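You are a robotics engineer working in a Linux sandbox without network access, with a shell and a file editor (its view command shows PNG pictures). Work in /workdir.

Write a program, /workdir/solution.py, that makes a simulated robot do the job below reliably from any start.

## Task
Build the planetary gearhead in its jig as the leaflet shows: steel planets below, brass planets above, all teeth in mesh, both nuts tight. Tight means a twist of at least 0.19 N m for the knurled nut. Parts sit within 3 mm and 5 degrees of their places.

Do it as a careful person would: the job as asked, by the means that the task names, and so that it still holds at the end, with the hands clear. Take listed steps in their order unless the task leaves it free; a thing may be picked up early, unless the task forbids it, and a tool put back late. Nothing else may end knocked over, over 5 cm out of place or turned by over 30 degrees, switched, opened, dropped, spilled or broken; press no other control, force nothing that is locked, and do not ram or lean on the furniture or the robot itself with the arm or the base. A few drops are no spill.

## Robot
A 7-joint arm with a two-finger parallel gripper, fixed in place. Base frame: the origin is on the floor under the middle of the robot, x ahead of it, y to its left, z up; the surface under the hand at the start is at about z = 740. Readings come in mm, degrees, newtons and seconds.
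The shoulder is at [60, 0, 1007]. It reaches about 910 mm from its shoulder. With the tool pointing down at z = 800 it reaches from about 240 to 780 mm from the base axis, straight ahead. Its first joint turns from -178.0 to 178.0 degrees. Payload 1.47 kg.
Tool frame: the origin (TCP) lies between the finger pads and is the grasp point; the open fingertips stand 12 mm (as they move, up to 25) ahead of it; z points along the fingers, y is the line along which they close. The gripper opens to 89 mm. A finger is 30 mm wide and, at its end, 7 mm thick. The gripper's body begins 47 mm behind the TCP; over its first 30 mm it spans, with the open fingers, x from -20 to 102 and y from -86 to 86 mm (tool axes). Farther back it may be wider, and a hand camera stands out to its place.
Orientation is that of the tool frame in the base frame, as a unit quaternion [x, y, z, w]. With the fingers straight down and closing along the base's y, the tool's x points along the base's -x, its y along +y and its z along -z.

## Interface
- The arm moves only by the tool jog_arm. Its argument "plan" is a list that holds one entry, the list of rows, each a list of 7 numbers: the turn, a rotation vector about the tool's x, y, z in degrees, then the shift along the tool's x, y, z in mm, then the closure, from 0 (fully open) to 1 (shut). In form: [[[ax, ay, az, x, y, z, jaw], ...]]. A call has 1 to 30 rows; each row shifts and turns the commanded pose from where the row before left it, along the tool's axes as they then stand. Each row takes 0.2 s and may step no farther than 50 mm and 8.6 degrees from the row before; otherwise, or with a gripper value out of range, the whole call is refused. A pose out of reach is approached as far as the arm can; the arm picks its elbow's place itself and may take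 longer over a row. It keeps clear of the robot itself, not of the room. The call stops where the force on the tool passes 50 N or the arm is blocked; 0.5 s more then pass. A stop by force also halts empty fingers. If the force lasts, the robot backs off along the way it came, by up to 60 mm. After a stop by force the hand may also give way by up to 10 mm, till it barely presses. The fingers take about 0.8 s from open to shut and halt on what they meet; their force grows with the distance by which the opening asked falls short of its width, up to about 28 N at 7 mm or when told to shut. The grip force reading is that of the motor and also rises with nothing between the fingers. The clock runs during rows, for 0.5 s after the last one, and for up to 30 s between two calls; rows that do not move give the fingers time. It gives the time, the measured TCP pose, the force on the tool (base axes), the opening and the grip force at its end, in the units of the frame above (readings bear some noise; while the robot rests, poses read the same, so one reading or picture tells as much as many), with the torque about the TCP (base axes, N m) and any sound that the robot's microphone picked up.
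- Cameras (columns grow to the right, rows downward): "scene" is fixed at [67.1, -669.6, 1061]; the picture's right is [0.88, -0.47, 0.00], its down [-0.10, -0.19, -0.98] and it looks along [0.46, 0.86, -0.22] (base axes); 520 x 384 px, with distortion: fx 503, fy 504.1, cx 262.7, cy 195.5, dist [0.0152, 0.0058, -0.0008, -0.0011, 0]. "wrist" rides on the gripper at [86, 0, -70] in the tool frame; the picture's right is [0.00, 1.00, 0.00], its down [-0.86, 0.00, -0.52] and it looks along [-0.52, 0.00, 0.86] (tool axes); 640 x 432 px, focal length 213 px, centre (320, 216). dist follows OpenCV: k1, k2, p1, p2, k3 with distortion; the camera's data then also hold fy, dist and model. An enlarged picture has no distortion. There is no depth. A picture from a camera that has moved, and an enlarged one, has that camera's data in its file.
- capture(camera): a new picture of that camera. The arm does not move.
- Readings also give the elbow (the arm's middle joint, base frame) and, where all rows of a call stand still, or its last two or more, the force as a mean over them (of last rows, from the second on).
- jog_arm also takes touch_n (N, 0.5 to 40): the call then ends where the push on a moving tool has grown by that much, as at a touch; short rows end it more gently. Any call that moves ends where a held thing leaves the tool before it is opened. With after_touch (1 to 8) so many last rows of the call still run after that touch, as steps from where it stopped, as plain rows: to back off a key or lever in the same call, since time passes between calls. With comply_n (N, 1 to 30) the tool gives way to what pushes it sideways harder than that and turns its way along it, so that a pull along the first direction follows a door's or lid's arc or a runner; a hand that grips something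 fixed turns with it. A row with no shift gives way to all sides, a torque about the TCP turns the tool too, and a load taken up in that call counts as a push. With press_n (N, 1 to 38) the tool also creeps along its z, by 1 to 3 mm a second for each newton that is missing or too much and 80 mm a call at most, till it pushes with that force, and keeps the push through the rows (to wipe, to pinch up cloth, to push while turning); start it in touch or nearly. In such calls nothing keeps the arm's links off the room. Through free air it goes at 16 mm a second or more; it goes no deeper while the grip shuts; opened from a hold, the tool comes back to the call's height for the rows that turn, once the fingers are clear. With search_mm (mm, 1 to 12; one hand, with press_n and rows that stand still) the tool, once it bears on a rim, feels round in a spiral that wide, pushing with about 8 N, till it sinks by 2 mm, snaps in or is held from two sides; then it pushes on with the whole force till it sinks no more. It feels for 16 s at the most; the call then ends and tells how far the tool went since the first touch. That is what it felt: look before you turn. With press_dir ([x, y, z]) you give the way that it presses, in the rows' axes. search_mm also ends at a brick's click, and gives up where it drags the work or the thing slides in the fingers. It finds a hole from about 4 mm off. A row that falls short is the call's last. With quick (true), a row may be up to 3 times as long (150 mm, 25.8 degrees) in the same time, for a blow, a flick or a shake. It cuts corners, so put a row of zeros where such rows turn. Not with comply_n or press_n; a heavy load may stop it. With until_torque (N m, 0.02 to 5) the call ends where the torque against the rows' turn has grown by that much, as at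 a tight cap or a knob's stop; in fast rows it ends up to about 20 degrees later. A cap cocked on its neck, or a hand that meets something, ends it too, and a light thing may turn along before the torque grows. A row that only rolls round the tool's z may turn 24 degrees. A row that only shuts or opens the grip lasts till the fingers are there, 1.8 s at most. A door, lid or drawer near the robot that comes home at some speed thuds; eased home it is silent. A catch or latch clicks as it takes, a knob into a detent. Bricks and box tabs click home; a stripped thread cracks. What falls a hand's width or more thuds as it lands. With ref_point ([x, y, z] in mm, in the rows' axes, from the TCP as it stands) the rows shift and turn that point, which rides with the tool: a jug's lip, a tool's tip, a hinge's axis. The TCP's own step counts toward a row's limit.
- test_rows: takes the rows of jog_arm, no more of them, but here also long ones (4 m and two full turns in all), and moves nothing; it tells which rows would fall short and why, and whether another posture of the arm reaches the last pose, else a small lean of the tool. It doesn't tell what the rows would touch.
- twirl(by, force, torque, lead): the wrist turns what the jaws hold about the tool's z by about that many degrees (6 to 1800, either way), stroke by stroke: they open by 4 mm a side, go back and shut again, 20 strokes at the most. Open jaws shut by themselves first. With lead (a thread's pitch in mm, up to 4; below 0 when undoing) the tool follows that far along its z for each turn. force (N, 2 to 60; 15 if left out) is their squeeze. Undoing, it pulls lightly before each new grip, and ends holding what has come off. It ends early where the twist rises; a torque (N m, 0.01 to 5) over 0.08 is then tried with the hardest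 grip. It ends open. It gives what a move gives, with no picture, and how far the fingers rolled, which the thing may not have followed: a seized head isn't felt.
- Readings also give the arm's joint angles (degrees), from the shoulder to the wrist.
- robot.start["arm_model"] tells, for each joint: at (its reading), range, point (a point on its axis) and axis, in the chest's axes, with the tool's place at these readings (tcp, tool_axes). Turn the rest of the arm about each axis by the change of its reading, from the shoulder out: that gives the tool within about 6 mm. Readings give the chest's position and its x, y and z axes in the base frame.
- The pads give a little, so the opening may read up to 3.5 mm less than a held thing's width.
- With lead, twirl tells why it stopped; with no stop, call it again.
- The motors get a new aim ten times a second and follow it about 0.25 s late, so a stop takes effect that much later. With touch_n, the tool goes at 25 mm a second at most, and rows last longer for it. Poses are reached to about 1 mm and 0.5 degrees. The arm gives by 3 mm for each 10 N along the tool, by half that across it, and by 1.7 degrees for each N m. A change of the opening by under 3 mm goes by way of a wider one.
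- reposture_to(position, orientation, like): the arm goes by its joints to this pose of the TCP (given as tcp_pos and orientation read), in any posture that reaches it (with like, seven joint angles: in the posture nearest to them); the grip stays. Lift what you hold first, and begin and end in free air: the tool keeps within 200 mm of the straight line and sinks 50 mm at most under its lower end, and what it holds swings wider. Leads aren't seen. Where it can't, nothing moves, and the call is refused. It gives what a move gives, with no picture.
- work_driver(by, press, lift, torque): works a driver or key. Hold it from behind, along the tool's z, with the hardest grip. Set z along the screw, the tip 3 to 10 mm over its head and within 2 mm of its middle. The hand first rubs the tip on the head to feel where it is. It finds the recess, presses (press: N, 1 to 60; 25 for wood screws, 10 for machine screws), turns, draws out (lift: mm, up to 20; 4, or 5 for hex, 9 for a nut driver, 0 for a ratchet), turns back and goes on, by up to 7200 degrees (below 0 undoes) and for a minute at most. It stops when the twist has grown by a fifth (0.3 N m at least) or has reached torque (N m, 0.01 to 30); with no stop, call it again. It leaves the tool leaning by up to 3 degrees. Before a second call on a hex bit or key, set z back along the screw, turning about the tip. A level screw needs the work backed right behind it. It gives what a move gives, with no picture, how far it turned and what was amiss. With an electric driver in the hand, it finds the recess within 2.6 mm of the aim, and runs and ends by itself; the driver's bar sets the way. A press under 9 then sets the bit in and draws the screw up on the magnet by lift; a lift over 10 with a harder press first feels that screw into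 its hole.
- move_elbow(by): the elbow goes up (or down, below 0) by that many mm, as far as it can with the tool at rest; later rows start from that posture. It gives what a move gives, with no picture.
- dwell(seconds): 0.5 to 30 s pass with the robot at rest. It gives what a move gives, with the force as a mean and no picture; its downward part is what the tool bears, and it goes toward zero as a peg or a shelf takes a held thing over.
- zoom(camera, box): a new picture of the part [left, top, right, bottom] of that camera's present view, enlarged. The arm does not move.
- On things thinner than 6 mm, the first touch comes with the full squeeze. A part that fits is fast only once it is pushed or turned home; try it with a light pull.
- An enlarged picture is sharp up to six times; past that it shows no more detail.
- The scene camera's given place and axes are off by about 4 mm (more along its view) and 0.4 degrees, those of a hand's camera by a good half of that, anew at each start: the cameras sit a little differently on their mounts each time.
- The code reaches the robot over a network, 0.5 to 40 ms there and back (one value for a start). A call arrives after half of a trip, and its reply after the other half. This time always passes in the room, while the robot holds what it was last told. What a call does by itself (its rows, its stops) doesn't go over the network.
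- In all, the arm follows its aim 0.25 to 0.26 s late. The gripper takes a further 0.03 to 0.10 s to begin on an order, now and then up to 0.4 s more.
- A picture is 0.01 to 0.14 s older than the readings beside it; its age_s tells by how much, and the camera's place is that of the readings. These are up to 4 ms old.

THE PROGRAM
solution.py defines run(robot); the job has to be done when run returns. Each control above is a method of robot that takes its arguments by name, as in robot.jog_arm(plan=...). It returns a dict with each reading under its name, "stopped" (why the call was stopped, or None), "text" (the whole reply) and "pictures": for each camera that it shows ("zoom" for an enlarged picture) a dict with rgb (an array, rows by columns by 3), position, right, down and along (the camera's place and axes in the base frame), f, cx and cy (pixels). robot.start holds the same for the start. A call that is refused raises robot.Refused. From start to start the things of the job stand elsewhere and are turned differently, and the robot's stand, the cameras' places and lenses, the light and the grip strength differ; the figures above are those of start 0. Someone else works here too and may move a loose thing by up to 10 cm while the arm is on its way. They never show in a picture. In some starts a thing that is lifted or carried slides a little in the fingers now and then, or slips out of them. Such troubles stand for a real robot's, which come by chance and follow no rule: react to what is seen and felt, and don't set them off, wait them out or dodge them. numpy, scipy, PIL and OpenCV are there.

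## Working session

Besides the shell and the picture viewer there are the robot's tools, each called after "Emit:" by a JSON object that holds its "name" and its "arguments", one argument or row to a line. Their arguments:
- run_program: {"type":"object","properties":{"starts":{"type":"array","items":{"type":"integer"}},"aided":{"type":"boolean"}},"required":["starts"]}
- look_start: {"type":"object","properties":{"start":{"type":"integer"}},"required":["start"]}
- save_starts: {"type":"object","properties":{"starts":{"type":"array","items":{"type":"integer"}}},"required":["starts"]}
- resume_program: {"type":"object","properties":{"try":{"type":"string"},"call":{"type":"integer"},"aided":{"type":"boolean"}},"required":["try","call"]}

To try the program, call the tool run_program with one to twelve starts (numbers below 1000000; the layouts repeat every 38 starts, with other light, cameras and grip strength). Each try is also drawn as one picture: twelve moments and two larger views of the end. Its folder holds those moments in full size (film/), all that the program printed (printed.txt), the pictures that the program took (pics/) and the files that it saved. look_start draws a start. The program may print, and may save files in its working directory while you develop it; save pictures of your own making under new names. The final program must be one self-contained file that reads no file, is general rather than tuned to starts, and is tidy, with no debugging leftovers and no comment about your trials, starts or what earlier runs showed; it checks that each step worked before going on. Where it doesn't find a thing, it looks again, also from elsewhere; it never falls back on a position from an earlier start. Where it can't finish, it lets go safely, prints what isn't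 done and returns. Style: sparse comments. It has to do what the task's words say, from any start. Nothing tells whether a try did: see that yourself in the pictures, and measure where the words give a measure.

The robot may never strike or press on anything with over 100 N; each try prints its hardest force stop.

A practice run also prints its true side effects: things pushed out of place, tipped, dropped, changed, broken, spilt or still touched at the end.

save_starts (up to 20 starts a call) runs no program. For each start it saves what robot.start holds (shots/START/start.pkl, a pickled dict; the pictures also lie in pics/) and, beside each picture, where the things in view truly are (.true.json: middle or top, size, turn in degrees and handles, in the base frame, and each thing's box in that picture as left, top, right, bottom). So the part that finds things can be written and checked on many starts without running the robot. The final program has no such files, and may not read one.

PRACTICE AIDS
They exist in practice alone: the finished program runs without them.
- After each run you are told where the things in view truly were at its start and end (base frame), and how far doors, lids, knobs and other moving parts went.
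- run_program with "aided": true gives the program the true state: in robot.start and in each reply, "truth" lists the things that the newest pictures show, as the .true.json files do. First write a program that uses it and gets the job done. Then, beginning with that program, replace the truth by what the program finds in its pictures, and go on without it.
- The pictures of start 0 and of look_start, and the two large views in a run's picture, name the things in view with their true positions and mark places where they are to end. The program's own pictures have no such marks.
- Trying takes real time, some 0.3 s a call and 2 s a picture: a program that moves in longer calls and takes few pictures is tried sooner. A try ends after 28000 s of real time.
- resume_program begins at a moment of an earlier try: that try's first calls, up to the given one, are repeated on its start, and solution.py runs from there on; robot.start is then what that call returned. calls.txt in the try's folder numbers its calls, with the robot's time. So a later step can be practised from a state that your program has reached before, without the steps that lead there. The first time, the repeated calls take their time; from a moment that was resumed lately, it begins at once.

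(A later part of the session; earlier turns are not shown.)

```bash
cd /workdir; cat dev/a_vision.py
```

```text
"""Builds the two-stage planetary gearhead in its jig, in the leaflet's order."""
import itertools

import cv2
import numpy as np
from scipy.optimize import least_squares
from scipy.spatial import cKDTree
from scipy.spatial.transform import Rotation

UP = np.array([0.0, 0.0, 1.0])
BENCH_Z = 740.0


# ---------------------------------------------------------------- geometry

def unit(v):
    return v / np.linalg.norm(v, axis=-1, keepdims=True)


def wrap(angle, period=360.0):
    return (angle + period / 2) % period - period / 2


def rot(vector):
    return Rotation.from_rotvec(vector, degrees=True).as_matrix()


def rotvec(matrix):
    return Rotation.from_matrix(matrix).as_rotvec(degrees=True)


def rot_z(angle):
    return rot([0, 0, angle])


def polar(radius, angle, z=0.0):
    return np.array([radius * np.cos(np.radians(angle)), radius * np.sin(np.radians(angle)), z])


def lean_of(axis):
    """Rotation vector of the shortest turn from straight up to the axis."""
    side = np.cross(UP, axis)
    size = np.linalg.norm(side)
    return side / max(size, 1e-9) * np.degrees(np.arctan2(size, axis[2]))


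class Pose:
    def __init__(self, p, R=None):
        self.p = np.array(p, float)
        self.R = np.eye(3) if R is None else np.array(R, float)

    def __mul__(self, other):
        return Pose(self.p + self.R @ other.p, self.R @ other.R)

    def inverse(self):
        return Pose(-self.R.T @ self.p, self.R.T)

    def apply(self, points):
        return np.asarray(points, float) @ self.R.T + self.p

    def shifted(self, by):
        return Pose(self.p + by, self.R)

    @property
    def yaw(self):
        R = rot(lean_of(self.R[:, 2])).T @ self.R
        return float(np.degrees(np.arctan2(R[1, 0], R[0, 0])))

    @property
    def tilt(self):
        return float(np.linalg.norm(lean_of(self.R[:, 2])))


def upright(p, yaw=0.0):
    return Pose(p, rot_z(yaw))


# ---------------------------------------------------------------- edge models

class Shape:
    """Edges of a part, in mm from the middle of its foot: steps, bright ridges and shaft outlines."""

    def __init__(self):
        self.points, self.tangents = np.zeros((0, 3)), np.zeros((0, 3))
        self.ridge = np.zeros(0, bool)
        self.shafts, self.solids = [], []

    def add(self, points, tangents, ridge=False):
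        self.points = np.vstack([self.points, points])
        self.tangents = np.vstack([self.tangents, np.broadcast_to(tangents, points.shape)])
        self.ridge = np.r_[self.ridge, np.full(len(points), ridge)]
        return self

    def arc(self, radius, z, count, at=(0, 0), start=0.0, end=360.0):
        a = np.radians(start + (np.arange(count) + 0.5) * (end - start) / count)
        points = np.c_[at[0] + radius * np.cos(a), at[1] + radius * np.sin(a), np.full(count, z)]
        return self.add(points, np.c_[-np.sin(a), np.cos(a), 0 * a])

    def line(self, a, b, count, ridge=False):
        a, b = np.array(a, float), np.array(b, float)
        return self.add(a + np.outer((np.arange(count) + 0.5) / count, b - a), unit(b - a), ridge)

    def teeth(self, number, first, inner, outer, z, count):
        for angle in first + np.arange(number) * 360 / number:
            self.line(polar(inner, angle, z), polar(outer, angle, z), count, ridge=True)
        return self

    def shaft(self, radius, low, high, count, at=(0, 0)):
        self.shafts.append((np.array([at[0], at[1], 0.0]), radius, np.linspace(low, high, count)))
        return self

    def solid(self, radius, low, high, at=(0, 0)):
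        self.solids.append((np.array(at[:2], float), radius - 0.3, np.array([[low + 0.3], [high - 0.3]])))
        return self

    def frame(self, x0, x1, y0, y1, z):
        for x in (x0, x1):
            self.line((x, y0 + 5, z), (x, y1 - 5, z), 16)
        for y in (y0, y1):
            self.line((x0 + 5, y, z), (x1 - 5, y, z), 32)
        return self

    def ear(self, z, side):
        self.line((47.9 * side, -5, z), (47.9 * side, 5, z), 6)
        for y in (7.9, -7.9):
            self.line((31 * side, y, z), (45 * side, y, z), 12)
        return self

    def eared(self, z):
        for side in (1, -1):
            self.arc(29.8, z, 36, start=90 * side - 72, end=90 * side + 72).ear(z, side)
        return self

    def seen_from(self, eye):
        points, tangents, ridge = [self.points], [self.tangents], [self.ridge]
        for centre, radius, heights in self.shafts:
            across = (eye - centre) * [1, 1, 0]
            if np.linalg.norm(across) < 0.25 * abs(eye[2] - heights[-1]):
                continue
            side = np.cross(UP, unit(across)) * radius
            for s in (1, -1):
                points.append(centre + s * side + np.outer(heights, UP))
                tangents.append(np.tile(UP, (len(heights), 1)))
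                ridge.append(np.zeros(len(heights), bool))
        points = np.vstack(points)
        ray, seen = eye - points, np.ones(len(points), bool)
        for centre, radius, ends in self.solids:
            enter, leave = np.sort((ends - points[:, 2]) / (ray[:, 2] + 1e-9), axis=0).clip(0, 1)
            off = points[:, :2] - centre
            t = np.clip(-(off * ray[:, :2]).sum(1) / ((ray[:, :2] ** 2).sum(1) + 1e-9), enter, leave)
            seen &= (leave <= enter) | (np.linalg.norm(off + t[:, None] * ray[:, :2], axis=1) > radius)
        return points[seen], np.vstack(tangents)[seen], np.concatenate(ridge)[seen]


PIN_RADIUS = 16.9
STUD = 40.0
JIG_TOP = 40.0


def planet_shape(shape, foot=0.0, at=(0, 0)):
    return shape.arc(6.58, foot + 12, 36, at).arc(3.43, foot + 12, 24, at)


def carrier_shape(top, loaded=()):
    """loaded: the numbers of the pins that bear a planet."""
    shape = Shape().solid(21.4, top - 8, top - 0.77)
    for angle in range(0, 360, 15):
        for radius, z in ((21.1, top), (21.6, top - 0.77), (21.6, top - 7.6)):
            shape.line(polar(radius, angle, z), polar(radius, angle + 15, z), 1 if loaded else 2)
    for i in range(3):
        at = polar(PIN_RADIUS, 120 * i)
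        if i in loaded:
            planet_shape(shape, top, at).solid(9.0, top - 1, top + 12, at)
        else:
            shape.arc(1.6, top + 11.45, 16, at).arc(2.5, top + 10.55, 16, at).arc(2.5, top, 16, at)
            shape.shaft(2.5, top + 2, top + 9, 6, at).solid(2.5, top - 1, top + 10.5, at)
    return shape


def make_shapes():
    planet = planet_shape(Shape()).teeth(12, 0, 7.2, 9.4, 11.8, 4)
    housing = Shape().eared(27.8).arc(12.85, 28, 36).arc(11.3, 28, 24).arc(7.9, 28, 24)
    ring = Shape().eared(21.2).arc(27.3, 21.4, 60).teeth(36, 5, 24.2, 26.2, 21.0, 2)
    cover = Shape().eared(9.9).arc(17.58, 12.1, 60)
    for s in (1, -1):
        housing.shaft(2.5, 35, 75, 10, (STUD * s, 0))
        ring.arc(3.6, 21.4, 16, (STUD * s, 0))
        cover.arc(3.6, 10, 16, (STUD * s, 0))
    shaft = Shape().arc(4.1, 33.1, 24).arc(4.7, 33.1, 24).arc(5.95, 14, 60).solid(5.95, 0, 31.6)
    sun = Shape().arc(4.7, 33.1, 24).arc(5.95, 31.6, 24).arc(5.95, 14, 24).shaft(5.95, 17, 29, 8)
    sun.teeth(12, 0, 7.2, 9.4, 13.8, 4).solid(5.95, 0, 31.6)
    jig = Shape().arc(18.75, JIG_TOP, 48).frame(-73.5, 73.5, -46.7, 46.7, 10)
    for s in (1, -1):
        for v in (8.73, 14.92, -8.73, -14.92):
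            jig.line((34.5 * s, v, JIG_TOP + 4), (45.5 * s, v, JIG_TOP + 4), 8)
    stand = Shape().arc(10.5, 24, 30).arc(6.6, 24, 20, (-80.5, 0)).frame(-108, 32, -26, 42, 23.5)
    return {'jig': jig, 'stand': stand, 'housing': housing, 'output': carrier_shape(52.2), 'middle': carrier_shape(20.4), 'steel': planet,
            'brass': planet, 'ring': ring, 'sun': sun, 'shaft': shaft,
            'gear': Shape().arc(7.8, 12, 36).arc(8.2, 5, 36).solid(6.3, 0, 33).solid(8.0, 0, 12), 'cover': cover,
            'nut': Shape().arc(12.05, 20, 60).arc(3.35, 20, 24)}


SHAPES = make_shapes()


# ---------------------------------------------------------------- pictures

class View:
    def __init__(self, picture, mount):
        self.rgb = np.asarray(picture['rgb'])
        self.f, self.centre = float(picture['f']), np.array([picture['cx'], picture['cy']], float)
        u, _, v = np.linalg.svd(np.array([picture['right'], picture['down'], picture['along']], float).T)
        self.told = Pose(picture['position'], u @ v)
        self.size = np.array(self.rgb.shape[1::-1], float)
        self.smooth = cv2.GaussianBlur(self.rgb.astype(np.float32), (0, 0), 0.8)
        self.tool = None
        self.correct(mount)

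    def correct(self, mount):
        self.camera = self.told * Pose(mount[:3], rot(mount[3:]))

    def depth(self, points):
        return (points - self.camera.p) @ self.camera.R[:, 2]

    def project(self, points):
        d = (points - self.camera.p) @ self.camera.R
        return self.centre + self.f * d[..., :2] / np.maximum(d[..., 2:], 1e-3)

    def on_plane(self, pixels, z):
        pixels = np.asarray(pixels, float)
        rays = np.concatenate([(pixels - self.centre) / self.f, np.ones(pixels.shape[:-1] + (1,))], -1)
        rays = rays @ self.camera.R.T
        return self.camera.p + rays * (z - self.camera.p[2]) / np.minimum(rays[..., 2:], -1e-3)

    def inside(self, pixels, margin=1.0):
        return np.all((pixels >= margin) & (pixels <= self.size - 1 - margin), axis=-1)

    def sample(self, pixels, image=None):
        grid = pixels.reshape(-1, pixels.shape[-2], 2).astype(np.float32)
        image = self.smooth if image is None else image
        out = cv2.remap(image, grid, None, cv2.INTER_LINEAR, borderMode=cv2.BORDER_REPLICATE)
        return out.reshape(pixels.shape[:-1] + image.shape[2:])

    def response(self, points, tangents, ridge, offsets):
        """Edge strength (0 to 1) at offsets (mm) across model edges; also their pixels, normals and px per mm."""
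        pixels = self.project(points)
        along = unit(self.project(points + 0.1 * tangents) - pixels + 1e-9)
        normal = np.stack([along[..., 1], -along[..., 0]], -1)
        scale = self.f / np.maximum(self.depth(points), 1.0)
        at = pixels[..., None, :] + normal[..., None, :] * (scale[..., None] * offsets)[..., None]
        reach = np.where(ridge, np.maximum(0.45 * scale, 1.5), 1.0)
        step = (normal * reach[..., None])[..., None, :]
        left, middle, right = self.sample(at - step), self.sample(at), self.sample(at + step)
        line = np.maximum((middle - np.maximum(left, right)).sum(-1), 0) / 1.7
        strength = np.where(ridge[..., None], line, np.linalg.norm(right - left, axis=-1))
        return strength / (strength + 12.0) * self.inside(at, 3), pixels, normal, scale


def match(shape, view, pose, reach):
    """Model points that have an edge within reach (mm), with that edge's pixel, normal and weight."""
    points, tangents, ridge = shape.seen_from(pose.inverse().apply(view.camera.p))
    offsets = np.linspace(-reach, reach, 2 * int(np.clip(reach / 0.06, 6, 30)) + 1)
    g, pixels, normal, scale = view.response(pose.apply(points), tangents @ pose.R.T, ridge, offsets)
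    peak = (g[:, 1:-1] >= g[:, :-2]) & (g[:, 1:-1] > g[:, 2:])
    rated = g[:, 1:-1] * peak * (1 - 0.5 * (offsets[1:-1] / reach) ** 2)
    k, i = rated.argmax(1) + 1, np.arange(len(points))
    a, b, c = g[i, k - 1], g[i, k], g[i, k + 1]
    shift = offsets[k] + (offsets[1] - offsets[0]) * np.clip(0.5 * (a - c) / (a - 2 * b + c - 1e-9), -1, 1)
    weight = b * (rated.max(1) > 0.15)
    return points, pixels + normal * (shift * scale)[:, None], normal, weight, shift


STANDING = (50, 50, 0.01, 0.01, 0.01, 50)
FREE = (50, 50, 50, 50, 50, 50)


def refine(shape, views, pose, sigma=STANDING, reaches=(1.2, 0.8, 0.5, 0.35, 0.35), axes=np.eye(3)):
    """Fits the pose to the edges. sigma: how far it may shift (mm) and turn (degrees) along and about axes."""
    first = pose
    pivot = shape.points.mean(0) * UP
    prior = 0.15 / (np.array(sigma, float) * np.r_[1, 1, 1, np.full(3, np.pi / 180)])
    for reach in reaches:
        found = [match(shape, view, pose, reach) for view in views]
        for _ in range(3):
            middle = pose.apply(pivot)
            gone = np.r_[axes.T @ (middle - first.apply(pivot)), axes.T @ np.radians(rotvec(pose.R @ first.R.T))]
            rows, errors = [np.diag(prior)], [-prior * gone]
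            for view, (points, pixels, normal, weight, _) in zip(views, found):
                world = pose.apply(points)
                now = view.project(world)
                slope = np.c_[normal, -((now - view.centre) * normal).sum(1) / view.f] @ view.camera.R.T
                error = ((pixels - now) * normal).sum(1) * view.depth(world) / view.f
                w = np.sqrt(weight / (1 + (error / (0.35 * reach)) ** 2))
                rows.append(np.c_[slope @ axes, np.cross(world - middle, slope) @ axes] * w[:, None])
                errors.append(error * w)
            step = np.linalg.lstsq(np.vstack(rows), np.concatenate(errors), rcond=None)[0]
            R = rot(np.degrees(axes @ step[3:])) @ pose.R
            pose = Pose(middle + axes @ step[:3] - R @ pivot, R)
    return pose, support(shape, views, pose)


def support(shape, views, pose):
    """Mean strength of the edges that lie on the model."""
    parts = []
    for view in views:
        _, _, _, weight, shift = match(shape, view, pose, 0.6)
        parts.append(weight * np.exp(-(shift / 0.3) ** 2))
    return float(np.concatenate(parts).mean())


def rate(shape, view, poses, slack=0.0):
    """Mean edge strength on the model for each of some poses that lie close together."""
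    points, tangents, ridge = shape.seen_from(poses[len(poses) // 2].inverse().apply(view.camera.p))
    R, p = np.array([q.R for q in poses]), np.array([q.p for q in poses])
    offsets = np.array([-slack, 0, slack]) if slack else np.zeros(1)
    out = []
    for i in range(0, len(poses), 60):
        turn = R[i:i + 60].transpose(0, 2, 1)
        g = view.response(points @ turn + p[i:i + 60, None], tangents @ turn, ridge[None], offsets)[0]
        out.append(g.max(-1).mean(-1))
    return np.concatenate(out)


def best_of(shape, views, poses, slack=0.15):
    return poses[int(np.argmax(sum(rate(shape, view, poses, slack) for view in views)))]


def spread(span, step):
    return np.arange(-span, span + step / 2, step)


def turned(pose, span, step):
    return [pose * upright([0, 0, 0], a) for a in spread(span, step)]


def shifted(poses, span, step, axes=np.eye(3)[:, :2]):
    return [pose.shifted(axes @ [a, b]) for pose in poses for a in spread(span, step) for b in spread(span, step)]


# ---------------------------------------------------------------- the jig and the camera's mount

LOCATORS = [np.array([[s * u, t * v, JIG_TOP + z] for u in (34.15, 45.95)
                      for v, z in ((8.73, 0.4), (14.92, 0.4), (14.92, 6), (10.1, 6), (8.73, 3.8))])
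            for s in (1, -1) for t in (1, -1)]


def yellowness(rgb):
    rgb = rgb.astype(np.float32)
    return (rgb[..., 0] + rgb[..., 1]) / 2 - rgb[..., 2]


def outside(corners, pixels):
    """Signed distance of pixels from the convex outline of the corners."""
    hull = corners[cv2.convexHull(corners.astype(np.float32), returnPoints=False)[:, 0]]
    side = unit(np.roll(hull, -1, 0) - hull)
    normal = np.c_[side[:, 1], -side[:, 0]]
    normal *= np.sign(((hull - hull.mean(0)) * normal).sum(1))[:, None]
    return ((pixels[:, None] - hull) * normal).sum(-1).max(1)


def locator_outlines(view, jig):
    yellow = yellowness(view.rgb)
    out = []
    for corners in LOCATORS:
        pixels = view.project(jig.apply(corners))
        size = np.ptp(pixels, axis=0).max()
        if not view.inside(pixels, 0.4 * size).all():
            continue
        low = np.maximum(pixels.min(0) - 0.6 * size, 0).astype(int)
        high = (pixels.max(0) + 0.6 * size).astype(int)
        patch = cv2.resize(yellow[low[1]:high[1], low[0]:high[0]], None, fx=4, fy=4, interpolation=cv2.INTER_CUBIC)
        level = np.percentile(patch, 97)
        area = cv2.contourArea(cv2.convexHull(pixels.astype(np.float32)))
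        mask = (patch > 0.35 * level).astype(np.uint8)
        for contour in cv2.findContours(mask, cv2.RETR_EXTERNAL, cv2.CHAIN_APPROX_NONE)[0]:
            if level > 25 and 0.85 < cv2.contourArea(contour) / 16 / area < 1.15:
                edge = (contour[::max(1, len(contour) // 40), 0] + 0.5) / 4 - 0.5 + low
                if np.linalg.norm(edge.mean(0) - pixels.mean(0)) < 0.55 * size:
                    out.append((corners, edge))
    return out


def calibrate(views, jig, mount):
    """The jig's pose and the error of the camera's mount, from the locators seen from all sides."""
    x = np.r_[jig.p, jig.yaw, mount]
    sigma = np.r_[1e3, 1e3, 3.0, 1e3, 2.0, 2.0, 2.0, 0.3, 0.3, 0.3]
    usual = np.r_[jig.p[:2], BENCH_Z, jig.yaw, np.zeros(6)]

    def errors(x, outlines):
        pose, out = upright(x[:3], x[3]), [(x - usual) / sigma * 0.3]
        for view, seen in zip(views, outlines):
            view.correct(x[4:])
            scale = view.depth(pose.apply(UP * JIG_TOP)) / view.f
            out += [outside(view.project(pose.apply(corners)), edge) * scale for corners, edge in seen]
        return np.concatenate(out)

    for _ in range(2):
        errors(x, [[] for _ in views])
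        outlines = [locator_outlines(view, upright(x[:3], x[3])) for view in views]
        fit = least_squares(errors, x, args=(outlines,), loss='soft_l1', f_scale=0.3)
        x = fit.x
    return upright(x[:3], x[3]), x[4:], sum(map(len, outlines)), float(np.median(np.abs(fit.fun)))
```

```bash
cd /workdir; cat dev/b_arm.py dev/b_parts.py
```

```text
# ---------------------------------------------------------------- the arm

OPEN = 89.0
SHOULDER = np.array([60.0, 0.0, 1007.0])
FLIP = np.diag([1.0, -1.0, -1.0])
CAMERA = np.array([85.6, 0.0, -70.0])
LEVEL = np.zeros(3)
ROLL_LIMIT = 160.0
STRETCH = (150.0, 638.0)
UPPER_ARM, FOREARM = 295.0, 350.0


class Trouble(Exception):
    """A step went wrong and may be tried again."""


class Lost(Exception):
    """The job cannot go on."""


def tip_ahead(gap):
    """How far the fingertips stand ahead of the TCP."""
    return np.sqrt(55.0 ** 2 - (gap / 2 - 9.0) ** 2) - 30.0


def azimuth(p):
    return float(np.degrees(np.arctan2(p[1] - SHOULDER[1], p[0] - SHOULDER[0])))


def hand_boxes(shut, wide):
    """Room that the hand needs between two openings: x from, x to, |y| from, |y| to, farthest z."""
    tip, out = max(tip_ahead(shut), tip_ahead(wide)), wide / 2
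    boxes = [(-15, 15, shut / 2, out + 7, tip), (-11, 11, shut / 2, out + 14, tip - 8.5),
             (-24, 30, -1, 52, -47), (28, 104, -1, 22, -47), (-48, 104, -1, 56, -77)]
    for rise in range(0, 36, 4):
        outer = min(out + 16 + (rise + 2) * (1.58 - 0.01 * wide), 58 + 0.33 * wide)
        boxes.append((-13, 13, shut / 2 - rise, outer, tip - 41 - rise))
    return np.array(boxes, float)


def clearance(tool, boxes, points):
    """Least distance (below 0: overlap) of the points from the hand, as it comes along its z."""
    local = (points - tool.p) @ tool.R
    local = local[(np.abs(local[:, 1]) < 110) & (np.abs(local[:, 0] - 28) < 100)]
    if not len(local):
        return 25.0
    x, y, z = local[:, :1], np.abs(local[:, 1:2]), local[:, 2:]
    apart = np.stack([np.maximum(boxes[:, 0] - x, x - boxes[:, 1]), np.maximum(boxes[:, 2] - y, y - boxes[:, 3]),
                      z - boxes[:, 4]])
    distance = np.linalg.norm(np.maximum(apart, 0), axis=0) + np.minimum(apart.max(0), 0)
    return float(min(distance.min(), 25.0))


def lowest(tool, boxes):
    """Height of the hand's lowest corner."""
    x, y, z = tool.R[2]
    return float((tool.p[2] + np.minimum(x * boxes[:, 0], x * boxes[:, 1]) - abs(y) * boxes[:, 3] + z * boxes[:, 4]).min())


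class Aim(Pose):
    """A tool pose. The heading of the tool's x is not wrapped, so it also fixes the wrist's roll."""

    def __init__(self, p, heading, lean=LEVEL):
        self.heading, self.lean = float(heading), np.array(lean, float)
        super().__init__(p, rot(lean) @ rot_z(heading) @ FLIP)

    @staticmethod
    def pitched(p, heading, pitch):
        """The fingers are tipped toward the heading, which lifts the camera."""
        return Aim(p, heading, polar(-pitch, heading + 90))

    @staticmethod
    def of(pose, near=None):
        near = azimuth(pose.p) if near is None else near
        turned = Pose(pose.p, pose.R @ FLIP)
        return Aim(pose.p, near + wrap(turned.yaw - near), lean_of(turned.R[:, 2]))

    def shifted(self, by):
        return Aim(self.p + by, self.heading, self.lean)

    def at_height(self, z):
        return self.shifted(UP * (z - self.p[2]))

    def backed(self, by):
        return self.shifted(-by * self.R[:, 2])

    def toward(self, other, t, turn=None):
        turn = t if turn is None else turn
        return Aim(self.p + t * (other.p - self.p), self.heading + turn * (other.heading - self.heading),
                   self.lean + turn * (other.lean - self.lean))

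    def wrist(self):
        """The wrist's place, from the shoulder."""
        flange = self.p - 247.0 * self.R[:, 2]
        inward = SHOULDER - flange
        return flange + 76.0 * unit(inward - (inward @ self.R[:, 2]) * self.R[:, 2]) - SHOULDER

    def stretch(self):
        return float(np.linalg.norm(self.wrist()))

    def bend(self):
        """Angle between the forearm and the tool, below 0 where the wrist has flipped over."""
        way, span = unit(self.wrist()), self.stretch()
        along = np.clip((span ** 2 + FOREARM ** 2 - UPPER_ARM ** 2) / (2 * span * FOREARM), -1, 1)
        across, over, z = np.sqrt(1 - along ** 2), unit(UP - way[2] * way), self.R[:, 2]
        angle = np.degrees(np.arccos((along * way - across * over) @ z))
        return float(angle if (across * way + along * over) @ z < 0.1 else -angle)

    def in_reach(self):
        return (STRETCH[0] < self.stretch() < STRETCH[1] - 4 and self.bend() > 26
                and abs(azimuth(self.p) - self.heading) + np.linalg.norm(self.lean) <= ROLL_LIMIT)

    def pulled_in(self):
        """The nearest aim at this height that the arm reaches."""
        turn = azimuth(self.p)
        aim = Aim(self.p, turn + np.clip(self.heading - turn, -ROLL_LIMIT, ROLL_LIMIT), self.lean)
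        for _ in range(3):
            aim = aim.shifted(polar(np.clip(aim.stretch(), *STRETCH) - aim.stretch(), turn))
        return aim


class Arm:
    """pose is the last reading; aim is the commanded pose, from which rows go on."""

    def __init__(self, robot):
        self.robot = robot
        self.mount, self.offset = np.zeros(6), np.zeros(3)
        self.jaw, self.sightings = 0.0, []
        self.read(robot.start)
        view = self.view(robot.start['pictures']['wrist'])
        self.focal, self.centre, self.size = view.f, view.centre, view.size

    def read(self, reply, expected=None, steady=False):
        measured = Pose(reply['tcp_pos'] + self.offset, Rotation.from_quat(reply['orientation']).as_matrix())
        self.joints = reply['joint angles']
        self.pose = Aim.of(measured, azimuth(measured.p) - self.joints[6] if expected is None else expected.heading)
        self.gap = float(reply['finger_gap'])
        self.force = np.array(reply.get('mean force', reply['force']), float)
        self.reply = reply
        self.stopped = reply['stopped'] or ('out of reach' if 'out of reach' in reply['text'] else '')
        if expected is None or self.stopped or np.linalg.norm(rotvec(expected.R.T @ measured.R)) > 0.8:
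            self.aim = self.pose
        else:
            steady = steady and np.linalg.norm(expected.p - measured.p) < 1.3
            self.aim = expected.toward(self.pose, 0.4 if steady else 1.0, 0.3)

    def view(self, picture):
        """The picture as a view. The readings are brought into line with the camera's places, which lie a bit off."""
        view, tool = View(picture, self.mount), self.pose
        self.sightings.append(np.r_[view.told.p - tool.apply(CAMERA) + self.offset, rotvec(tool.R.T @ view.told.R)])
        mean = np.mean(self.sightings, axis=0)
        change, self.offset = mean[:3] - self.offset, mean[:3]
        self.pose, self.aim = self.pose.shifted(change), self.aim.shifted(change)
        self.camera = Pose(CAMERA, rot(mean[3:]))
        view.tool = view.told * self.camera.inverse()
        return view

    def run(self, rows, **options):
        rows = np.array(rows, float)
        for i in range(0, len(rows), 30):
            batch, expected = rows[i:i + 30], self.aim
            for row in batch:
                expected = Aim.of(expected * Pose(row[3:6], rot(row[:3])), expected.heading)
            steady = 'comply_n' in options or not batch[:, :6].any()
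            self.read(self.robot.jog_arm(plan=[batch.tolist()], **options), expected, steady)
            if self.stopped:
                return

    def still(self, count=1):
        return [[0, 0, 0, 0, 0, 0, self.jaw]] * count

    def rows_through(self, aims, step, turn=8.0):
        rows, last = [], self.aim
        for aim in aims:
            tipping = np.linalg.norm(aim.lean - last.lean)
            count = max(np.linalg.norm(aim.p - last.p) / step, (abs(aim.heading - last.heading) + tipping) / turn)
            count = max(1, int(np.ceil(count)))
            previous = last
            for i in range(count):
                here = last.toward(aim, (i + 1) / count)
                change = previous.inverse() * here
                rows.append([*rotvec(change.R), *change.p, self.jaw])
                previous = here
            last = aim
        return rows

    def move(self, *aims, step=40.0, **options):
        self.run(self.rows_through(aims, step) + self.still(), **options)

    def glide(self, aim, step=5.0, comply=30.0, **options):
        """A short move in the compliant mode, which lands more exactly."""
        self.run(self.rows_through([aim], step, 3.0), comply_n=comply, **options)

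    def settle(self, aim):
        for _ in range(3):
            self.glide(aim)
            if np.linalg.norm((aim.p - self.aim.p) * [1, 1, 0.5]) < 0.25:
                return

    def press(self, force, rows, **options):
        self.run(self.still(rows), press_n=force, **options)

    def set_gap(self, gap):
        self.jaw = float(np.clip(1 - gap / OPEN, 0, 1))
        self.run(self.still(2))

    def unwind(self, aim):
        """Goes by the joints to the aim, with the elbow up."""
        turn = azimuth(aim.p)
        try:
            self.read(self.robot.reposture_to(
                position=aim.p.tolist(), orientation=Rotation.from_matrix(aim.R).as_quat().tolist(),
                like=[turn, 0.0, 0.0, 110.0, 0.0, 70.0, turn - aim.heading]), aim)
        except self.robot.Refused:
            self.move(aim)

    def look(self, point, radius):
        """An enlarged picture of the ball about the point."""
        d = (self.pose * self.camera).inverse().apply(point)
        middle = self.centre + self.focal * d[:2] / d[2]
        half = radius * self.focal * np.linalg.norm(d) / d[2] ** 2
        half = np.clip(half / self.size[1], 1 / 12, 0.5) * self.size
        middle = np.clip(middle, half, self.size - half)
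        box = [int(round(v)) for v in (*(middle - half), *(middle + half))]
        return self.view(self.robot.zoom(camera='wrist', box=box)['pictures']['zoom'])


# ---------------------------------------------------------------- the parts

def disc_points(radius, z, at=(0, 0), step=3.0):
    out = [[at[0], at[1], z]]
    for r in np.arange(radius, 0.1, -2 * step):
        out += [polar(r, a, z) + [at[0], at[1], 0] for a in np.linspace(0, 360, int(6.3 * r / step) + 5)[1:]]
    return np.array(out)


def box_points(x0, x1, y0, y1, z, step=4.0):
    x, y = np.meshgrid(np.linspace(x0, x1, int((x1 - x0) / step) + 2), np.linspace(y0, y1, int((y1 - y0) / step) + 2))
    return np.c_[x.ravel(), y.ravel(), np.full(x.size, z)]


def eared_points(z):
    return np.vstack([disc_points(30, z), box_points(29, 48, -8, 8, z), box_points(-48, -29, -8, 8, z)])


def carrier_points(top):
    pins = [disc_points(2.5, top + 11.6, polar(PIN_RADIUS, a)) for a in (0, 120, 240)]
    return np.vstack([disc_points(21.3, top)] + pins)


class Body:
    """A part as seen from any side, made of cylinders (radius, from, to, ribs, place) and rims (radius, height).

    lathe has only the edges that do not turn with the part; points lie on its surface; handles: cylinders to grip.
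    """

    def __init__(self, cylinders, rims=(), ears=(), studs=()):
        self.shape, self.lathe, points = Shape(), Shape(), []
        for radius, low, high, ribs, *at in cylinders:
            count, place = int(8 * np.sqrt(radius)), at or (0, 0)
            for shape in [self.shape] + [self.lathe] * (not at):
                shape.solid(radius, low, high, place).arc(radius, low, count, place).arc(radius, high, count, place)
                shape.shaft(radius, low + 1.5, high - 1.5, int(np.sqrt(4 * (high - low))), place)
                for angle in np.linspace(0, 360, ribs, endpoint=False):
                    shape.line(polar(radius, angle, low + 1.5), polar(radius, angle, high - 1.5), 3)
            points += [disc_points(radius, z, place) for z in np.linspace(low, high, int((high - low) / 6) + 2)]
        for (radius, z), shape in itertools.product(rims, (self.shape, self.lathe)):
            shape.arc(radius, z, int(8 * np.sqrt(radius)))
        self.round_points = np.vstack(points)
        self.handles = [(*max(cylinders)[:3], 0)] + [(2.6, 62, 82, x) for x in studs]
        for z, side in itertools.product(ears, (1, -1)):
            self.shape.ear(z, side).solid(8, *ears, (side * STUD, 0))
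            points.append(box_points(29, 48, -8, 8, z) * [side, 1, 1])
        self.points = np.vstack(points)
        self.middle = UP * self.lathe.points[:, 2].max() / 2
        self.size = float(np.linalg.norm(self.lathe.points - self.middle, axis=1).max())


def pins_on(top):
    return [(2.5, top, top + 11, 0, *polar(PIN_RADIUS, a)[:2]) for a in (0, 120, 240)]


PLANET_BODY = Body([(9.3, 0.3, 11.7, 12)], [(6.58, 0), (6.58, 12), (3.4, 0), (3.4, 12)])
BODIES = {
    'housing': Body([(18.3, 0, 14, 0), (29.9, 14, 28, 0), (2.6, 28, 95, 0, STUD, 0), (2.6, 28, 95, 0, -STUD, 0)],
                    [(12.85, 28), (7.9, 28)], (14, 28), (STUD, -STUD)),
    'output': Body([(6, 0, 44.2, 0), (21.5, 44.4, 52, 0), *pins_on(52.2)]),
    'middle': Body([(9.3, 0.3, 12.4, 12), (21.5, 12.6, 20.2, 0), *pins_on(20.4)], [(5.7, 0)]),
    'steel': PLANET_BODY, 'brass': PLANET_BODY,
    'ring': Body([(29.9, 0, 21.4, 0)], [(27.3, 0), (27.3, 21.4)], (0, 21.4)),
    'sun': Body([(9.3, 0.3, 14, 12), (5.95, 14, 32.2, 0)], [(5.7, 0)]),
    'cover': Body([(29.9, 0, 10, 0)], [(17.58, 12.1)], (0, 10)),
    'nut': Body([(6.8, 0, 9, 0), (12.3, 9, 20, 12)], [(3.35, 0), (3.35, 20)])}


def either_end(*angles):
    return [a + end for a in angles for end in (0, 180)]


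class Kind:
    """A kind of thing; lengths in mm from the middle of its foot.

    face: height of its main face; circles: radii of round edges there; patch: radii between which it has its colour;
    period: the turn after which it looks the same; usual: how crisply its model fits as a rule; tops: upper surface;
    width: between the fingers; tip: height of the fingertips; grips: headings of the hand;
    steady: the tilt from which it falls back onto its foot.
    """

    def __init__(self, name, label, count, colour, face, circles, patch, period, usual, tops,
                 width=0.0, tip=0.0, grips=(), steady=0.0):
        self.label, self.count, self.colour, self.face = label, count, colour, face
        self.circles, self.patch, self.period, self.usual, self.tops = circles, patch, period, usual, tops
        self.width, self.tip, self.grips, self.steady = width, tip, grips, steady
        self.name, self.shape, self.body = name, SHAPES[name], BODIES.get(name)
        self.either_way = name in ('steel', 'brass', 'ring')
        self.radius = float(np.hypot(tops[:, 0], tops[:, 1]).max())
        self.height = float(tops[:, 2].max())


PITCH = (-36.0, 62.0)
ANY = list(range(0, 360, 15))
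ON_FLATS = [a + 7.5 for a in ANY]
BETWEEN_TEETH = list(range(15, 360, 30))
CLEAR_OF_EARS = either_end(0, 12, -12, 24, -24, 36, -36)
STUD_TOPS = np.vstack([disc_points(3, 95, (s * STUD, 0)) for s in (1, -1)])
PLANET_TOPS = disc_points(9.65, 12, step=2)

JIG = Kind('jig', 'jig', 1, 'grey', JIG_TOP, (18.75,), (20, 24), 180, 0.4,
           np.vstack([box_points(-49, 49, -25.5, 25.5, JIG_TOP), box_points(-73.5, 73.5, -47, 47, 13),
                      box_points(34, 46, -15, 15, JIG_TOP + 6), box_points(-46, -34, -15, 15, JIG_TOP + 6)]))
STAND = Kind('stand', 'carrier stand', 1, 'blue', 24, (10.5,), (14, 22), 360, 0.5, box_points(-108, 32, -26, 42, 24))
HOUSING = Kind('housing', 'output housing', 1, 'blue', 28, (29.8, 12.85, 7.9), (17, 27), 180, 0.37,
               np.vstack([eared_points(28), STUD_TOPS]), 60, 17, either_end(0, 10, -10), 18)
OUTPUT = Kind('output', 'output carrier', 1, 'grey', 52.2, (21.3,), (2, 12), 120, 0.33,
              carrier_points(52.2), 42.6, 46, ON_FLATS, 5)
MIDDLE = Kind('middle', 'middle carrier', 1, 'grey', 20.4, (21.3,), (2, 12), 120, 0.33,
              carrier_points(20.4), 42.6, 15, ON_FLATS, 12)
STEEL = Kind('steel', 'steel planet', 3, 'grey', 12, (6.58, 3.4), (4.2, 5.8), 30, 0.4,
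             PLANET_TOPS, 19, 4.5, BETWEEN_TEETH, 45)
BRASS = Kind('brass', 'brass planet', 3, 'brass', 12, (6.58, 3.4), (4.2, 5.8), 30, 0.45,
             PLANET_TOPS, 19, 4.5, BETWEEN_TEETH, 45)
RING = Kind('ring', 'toothed ring', 2, 'grey', 21.4, (29.8, 27.3), (28.2, 29), 180, 0.46,
            eared_points(21.5), 60, 6, CLEAR_OF_EARS, 50)
SUN = Kind('sun', 'sun gear', 1, 'grey', 32.5, (5.2,), (0.5, 3), 30, 0.27,
           np.vstack([disc_points(9.65, 14), disc_points(6, 33)]), 12, 18, ANY, 18)
COVER = Kind('cover', 'input cover', 1, 'blue', 11, (29.8, 17.58), (20, 27), 180, 0.47,
             np.vstack([eared_points(10), disc_points(17.6, 12)]), 60, 2, CLEAR_OF_EARS, 50)
NUT = Kind('nut', 'knurled nut', 2, 'brass', 20, (12.08, 3.2), (4.5, 10.5), 15, 0.5,
           disc_points(12.5, 20), 25, 9, ANY, 12)
PARTS = (HOUSING, OUTPUT, MIDDLE, STEEL, BRASS, RING, SUN, COVER, NUT)


class Part:
    """fit: 1 where its model fits the pictures as well as usual; astray: it has fallen or rests on other things."""

    def __init__(self, kind, pose, fit=1.0, astray=False):
        self.kind, self.pose, self.fit, self.astray = kind, pose, fit, astray

    @property
    def face(self):
        return self.pose.apply(UP * self.kind.face)

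    @property
    def middle(self):
        return self.pose.apply(self.kind.body.middle)

    @property
    def fallen(self):
        return self.pose.R[2, 2] < np.cos(np.radians(8))

    @property
    def shape(self):
        return self.kind.body.shape if self.fallen else self.kind.shape

    @property
    def tops(self):
        return self.pose.apply(self.kind.body.points if self.fallen else self.kind.tops)

    def covers(self, other, view):
        """Whether the other's middle lies within this one's outline, in the view or from straight above."""
        outline = self.pose.apply(self.kind.tops[self.kind.tops[:, 2] < self.kind.face + 15])
        if outside(outline[:, :2], other.face[None, :2])[0] < 0:
            return True
        if self.kind in (JIG, STAND) and other.kind in (OUTPUT, MIDDLE):
            return False
        return outside(view.project(outline), view.project(other.face[None]))[0] < 0

    def clashes(self, other, view):
        if self.astray or other.astray:
            return self.kind.colour == other.kind.colour and np.linalg.norm(self.face - other.face) < 6
        return self.covers(other, view) or other.covers(self, view)


def grip_of(kind, heading, offset=0.0, lean=0.0, at=None, width=None):
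    """The tool's pose in the part's frame. lean tips the fingers toward the heading; at: where their tips go."""
    if at is None:
        at = UP * max(kind.tip, 1.5 + 15 * np.sin(np.radians(lean)))
    return Aim.pitched(at - polar(offset, heading), heading, lean).backed(tip_ahead(width or kind.width))


def standing(kind, held):
    """The hand's pitch that stands a held part up best, the tilt left then, and how far it is below the tool."""
    wanted = np.degrees(np.arctan2(held.R[0, 2], -held.R[2, 2]))
    if kind.either_way:
        wanted = wrap(wanted - np.mean(PITCH), 180) + np.mean(PITCH)
    pitch = np.clip(wanted, *PITCH)
    return pitch, abs(wanted - pitch), -(Aim.pitched(LEVEL, 0, pitch) * held).apply(kind.body.points)[:, 2].min()


def righting_grips(part, radius, low, high, aside):
    """Grips on one handle of a fallen part, with a cost for a poor hold and for the tilt and drop of setting it down."""
    kind, up, width = part.kind, part.pose.R[2], 2 * radius
    handle, tip = np.outer(np.linspace(low, high, 9), UP) + [aside, 0, 0], tip_ahead(width)
    fingers = hand_boxes(width, width + 8)
    spots = np.array([[x, 0, tip - depth] for x in range(-12, 13, 3) for depth in (3, 5, 8, 12, 18)])
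    at_edge = np.exp(-np.minimum(15 - abs(spots[:, 0]), tip - spots[:, 2]) / 3)
    headings = np.degrees(np.arctan2(up[1], up[0])) + np.arange(0, 360, 15)
    for heading, turn in itertools.product(headings, range(-177, 180, 6)):
        grip = Aim.pitched(handle[4], heading, turn)
        upward = up @ grip.R
        if -upward[2] < np.cos(np.radians(40)) or abs(upward[1]) > 0.55:
            continue
        lines = grip.inverse().apply(handle) + spots[:, None]
        overlap = np.mean((abs(lines[..., 0]) < 14.5) & (lines[..., 2] < tip - 0.5), axis=1)
        pitch, tilt, below = standing(kind, grip.inverse())
        hand = Aim.pitched(LEVEL, 0, pitch)
        upset = tilt + np.maximum(spots @ hand.R[2] - below - lowest(hand, fingers), 0)
        costs = (0.3 * (1 - overlap + at_edge) + 0.6 * np.minimum(upset / kind.steady, 1) ** 2 + upset / 150
                 + 0.5 * abs(upward[1]))
        for i in np.flatnonzero((overlap > 0.5) & (lowest(part.pose * grip, fingers) - spots @ upward > BENCH_Z)):
            yield grip * Pose(-spots[i]), width, costs[i]
```

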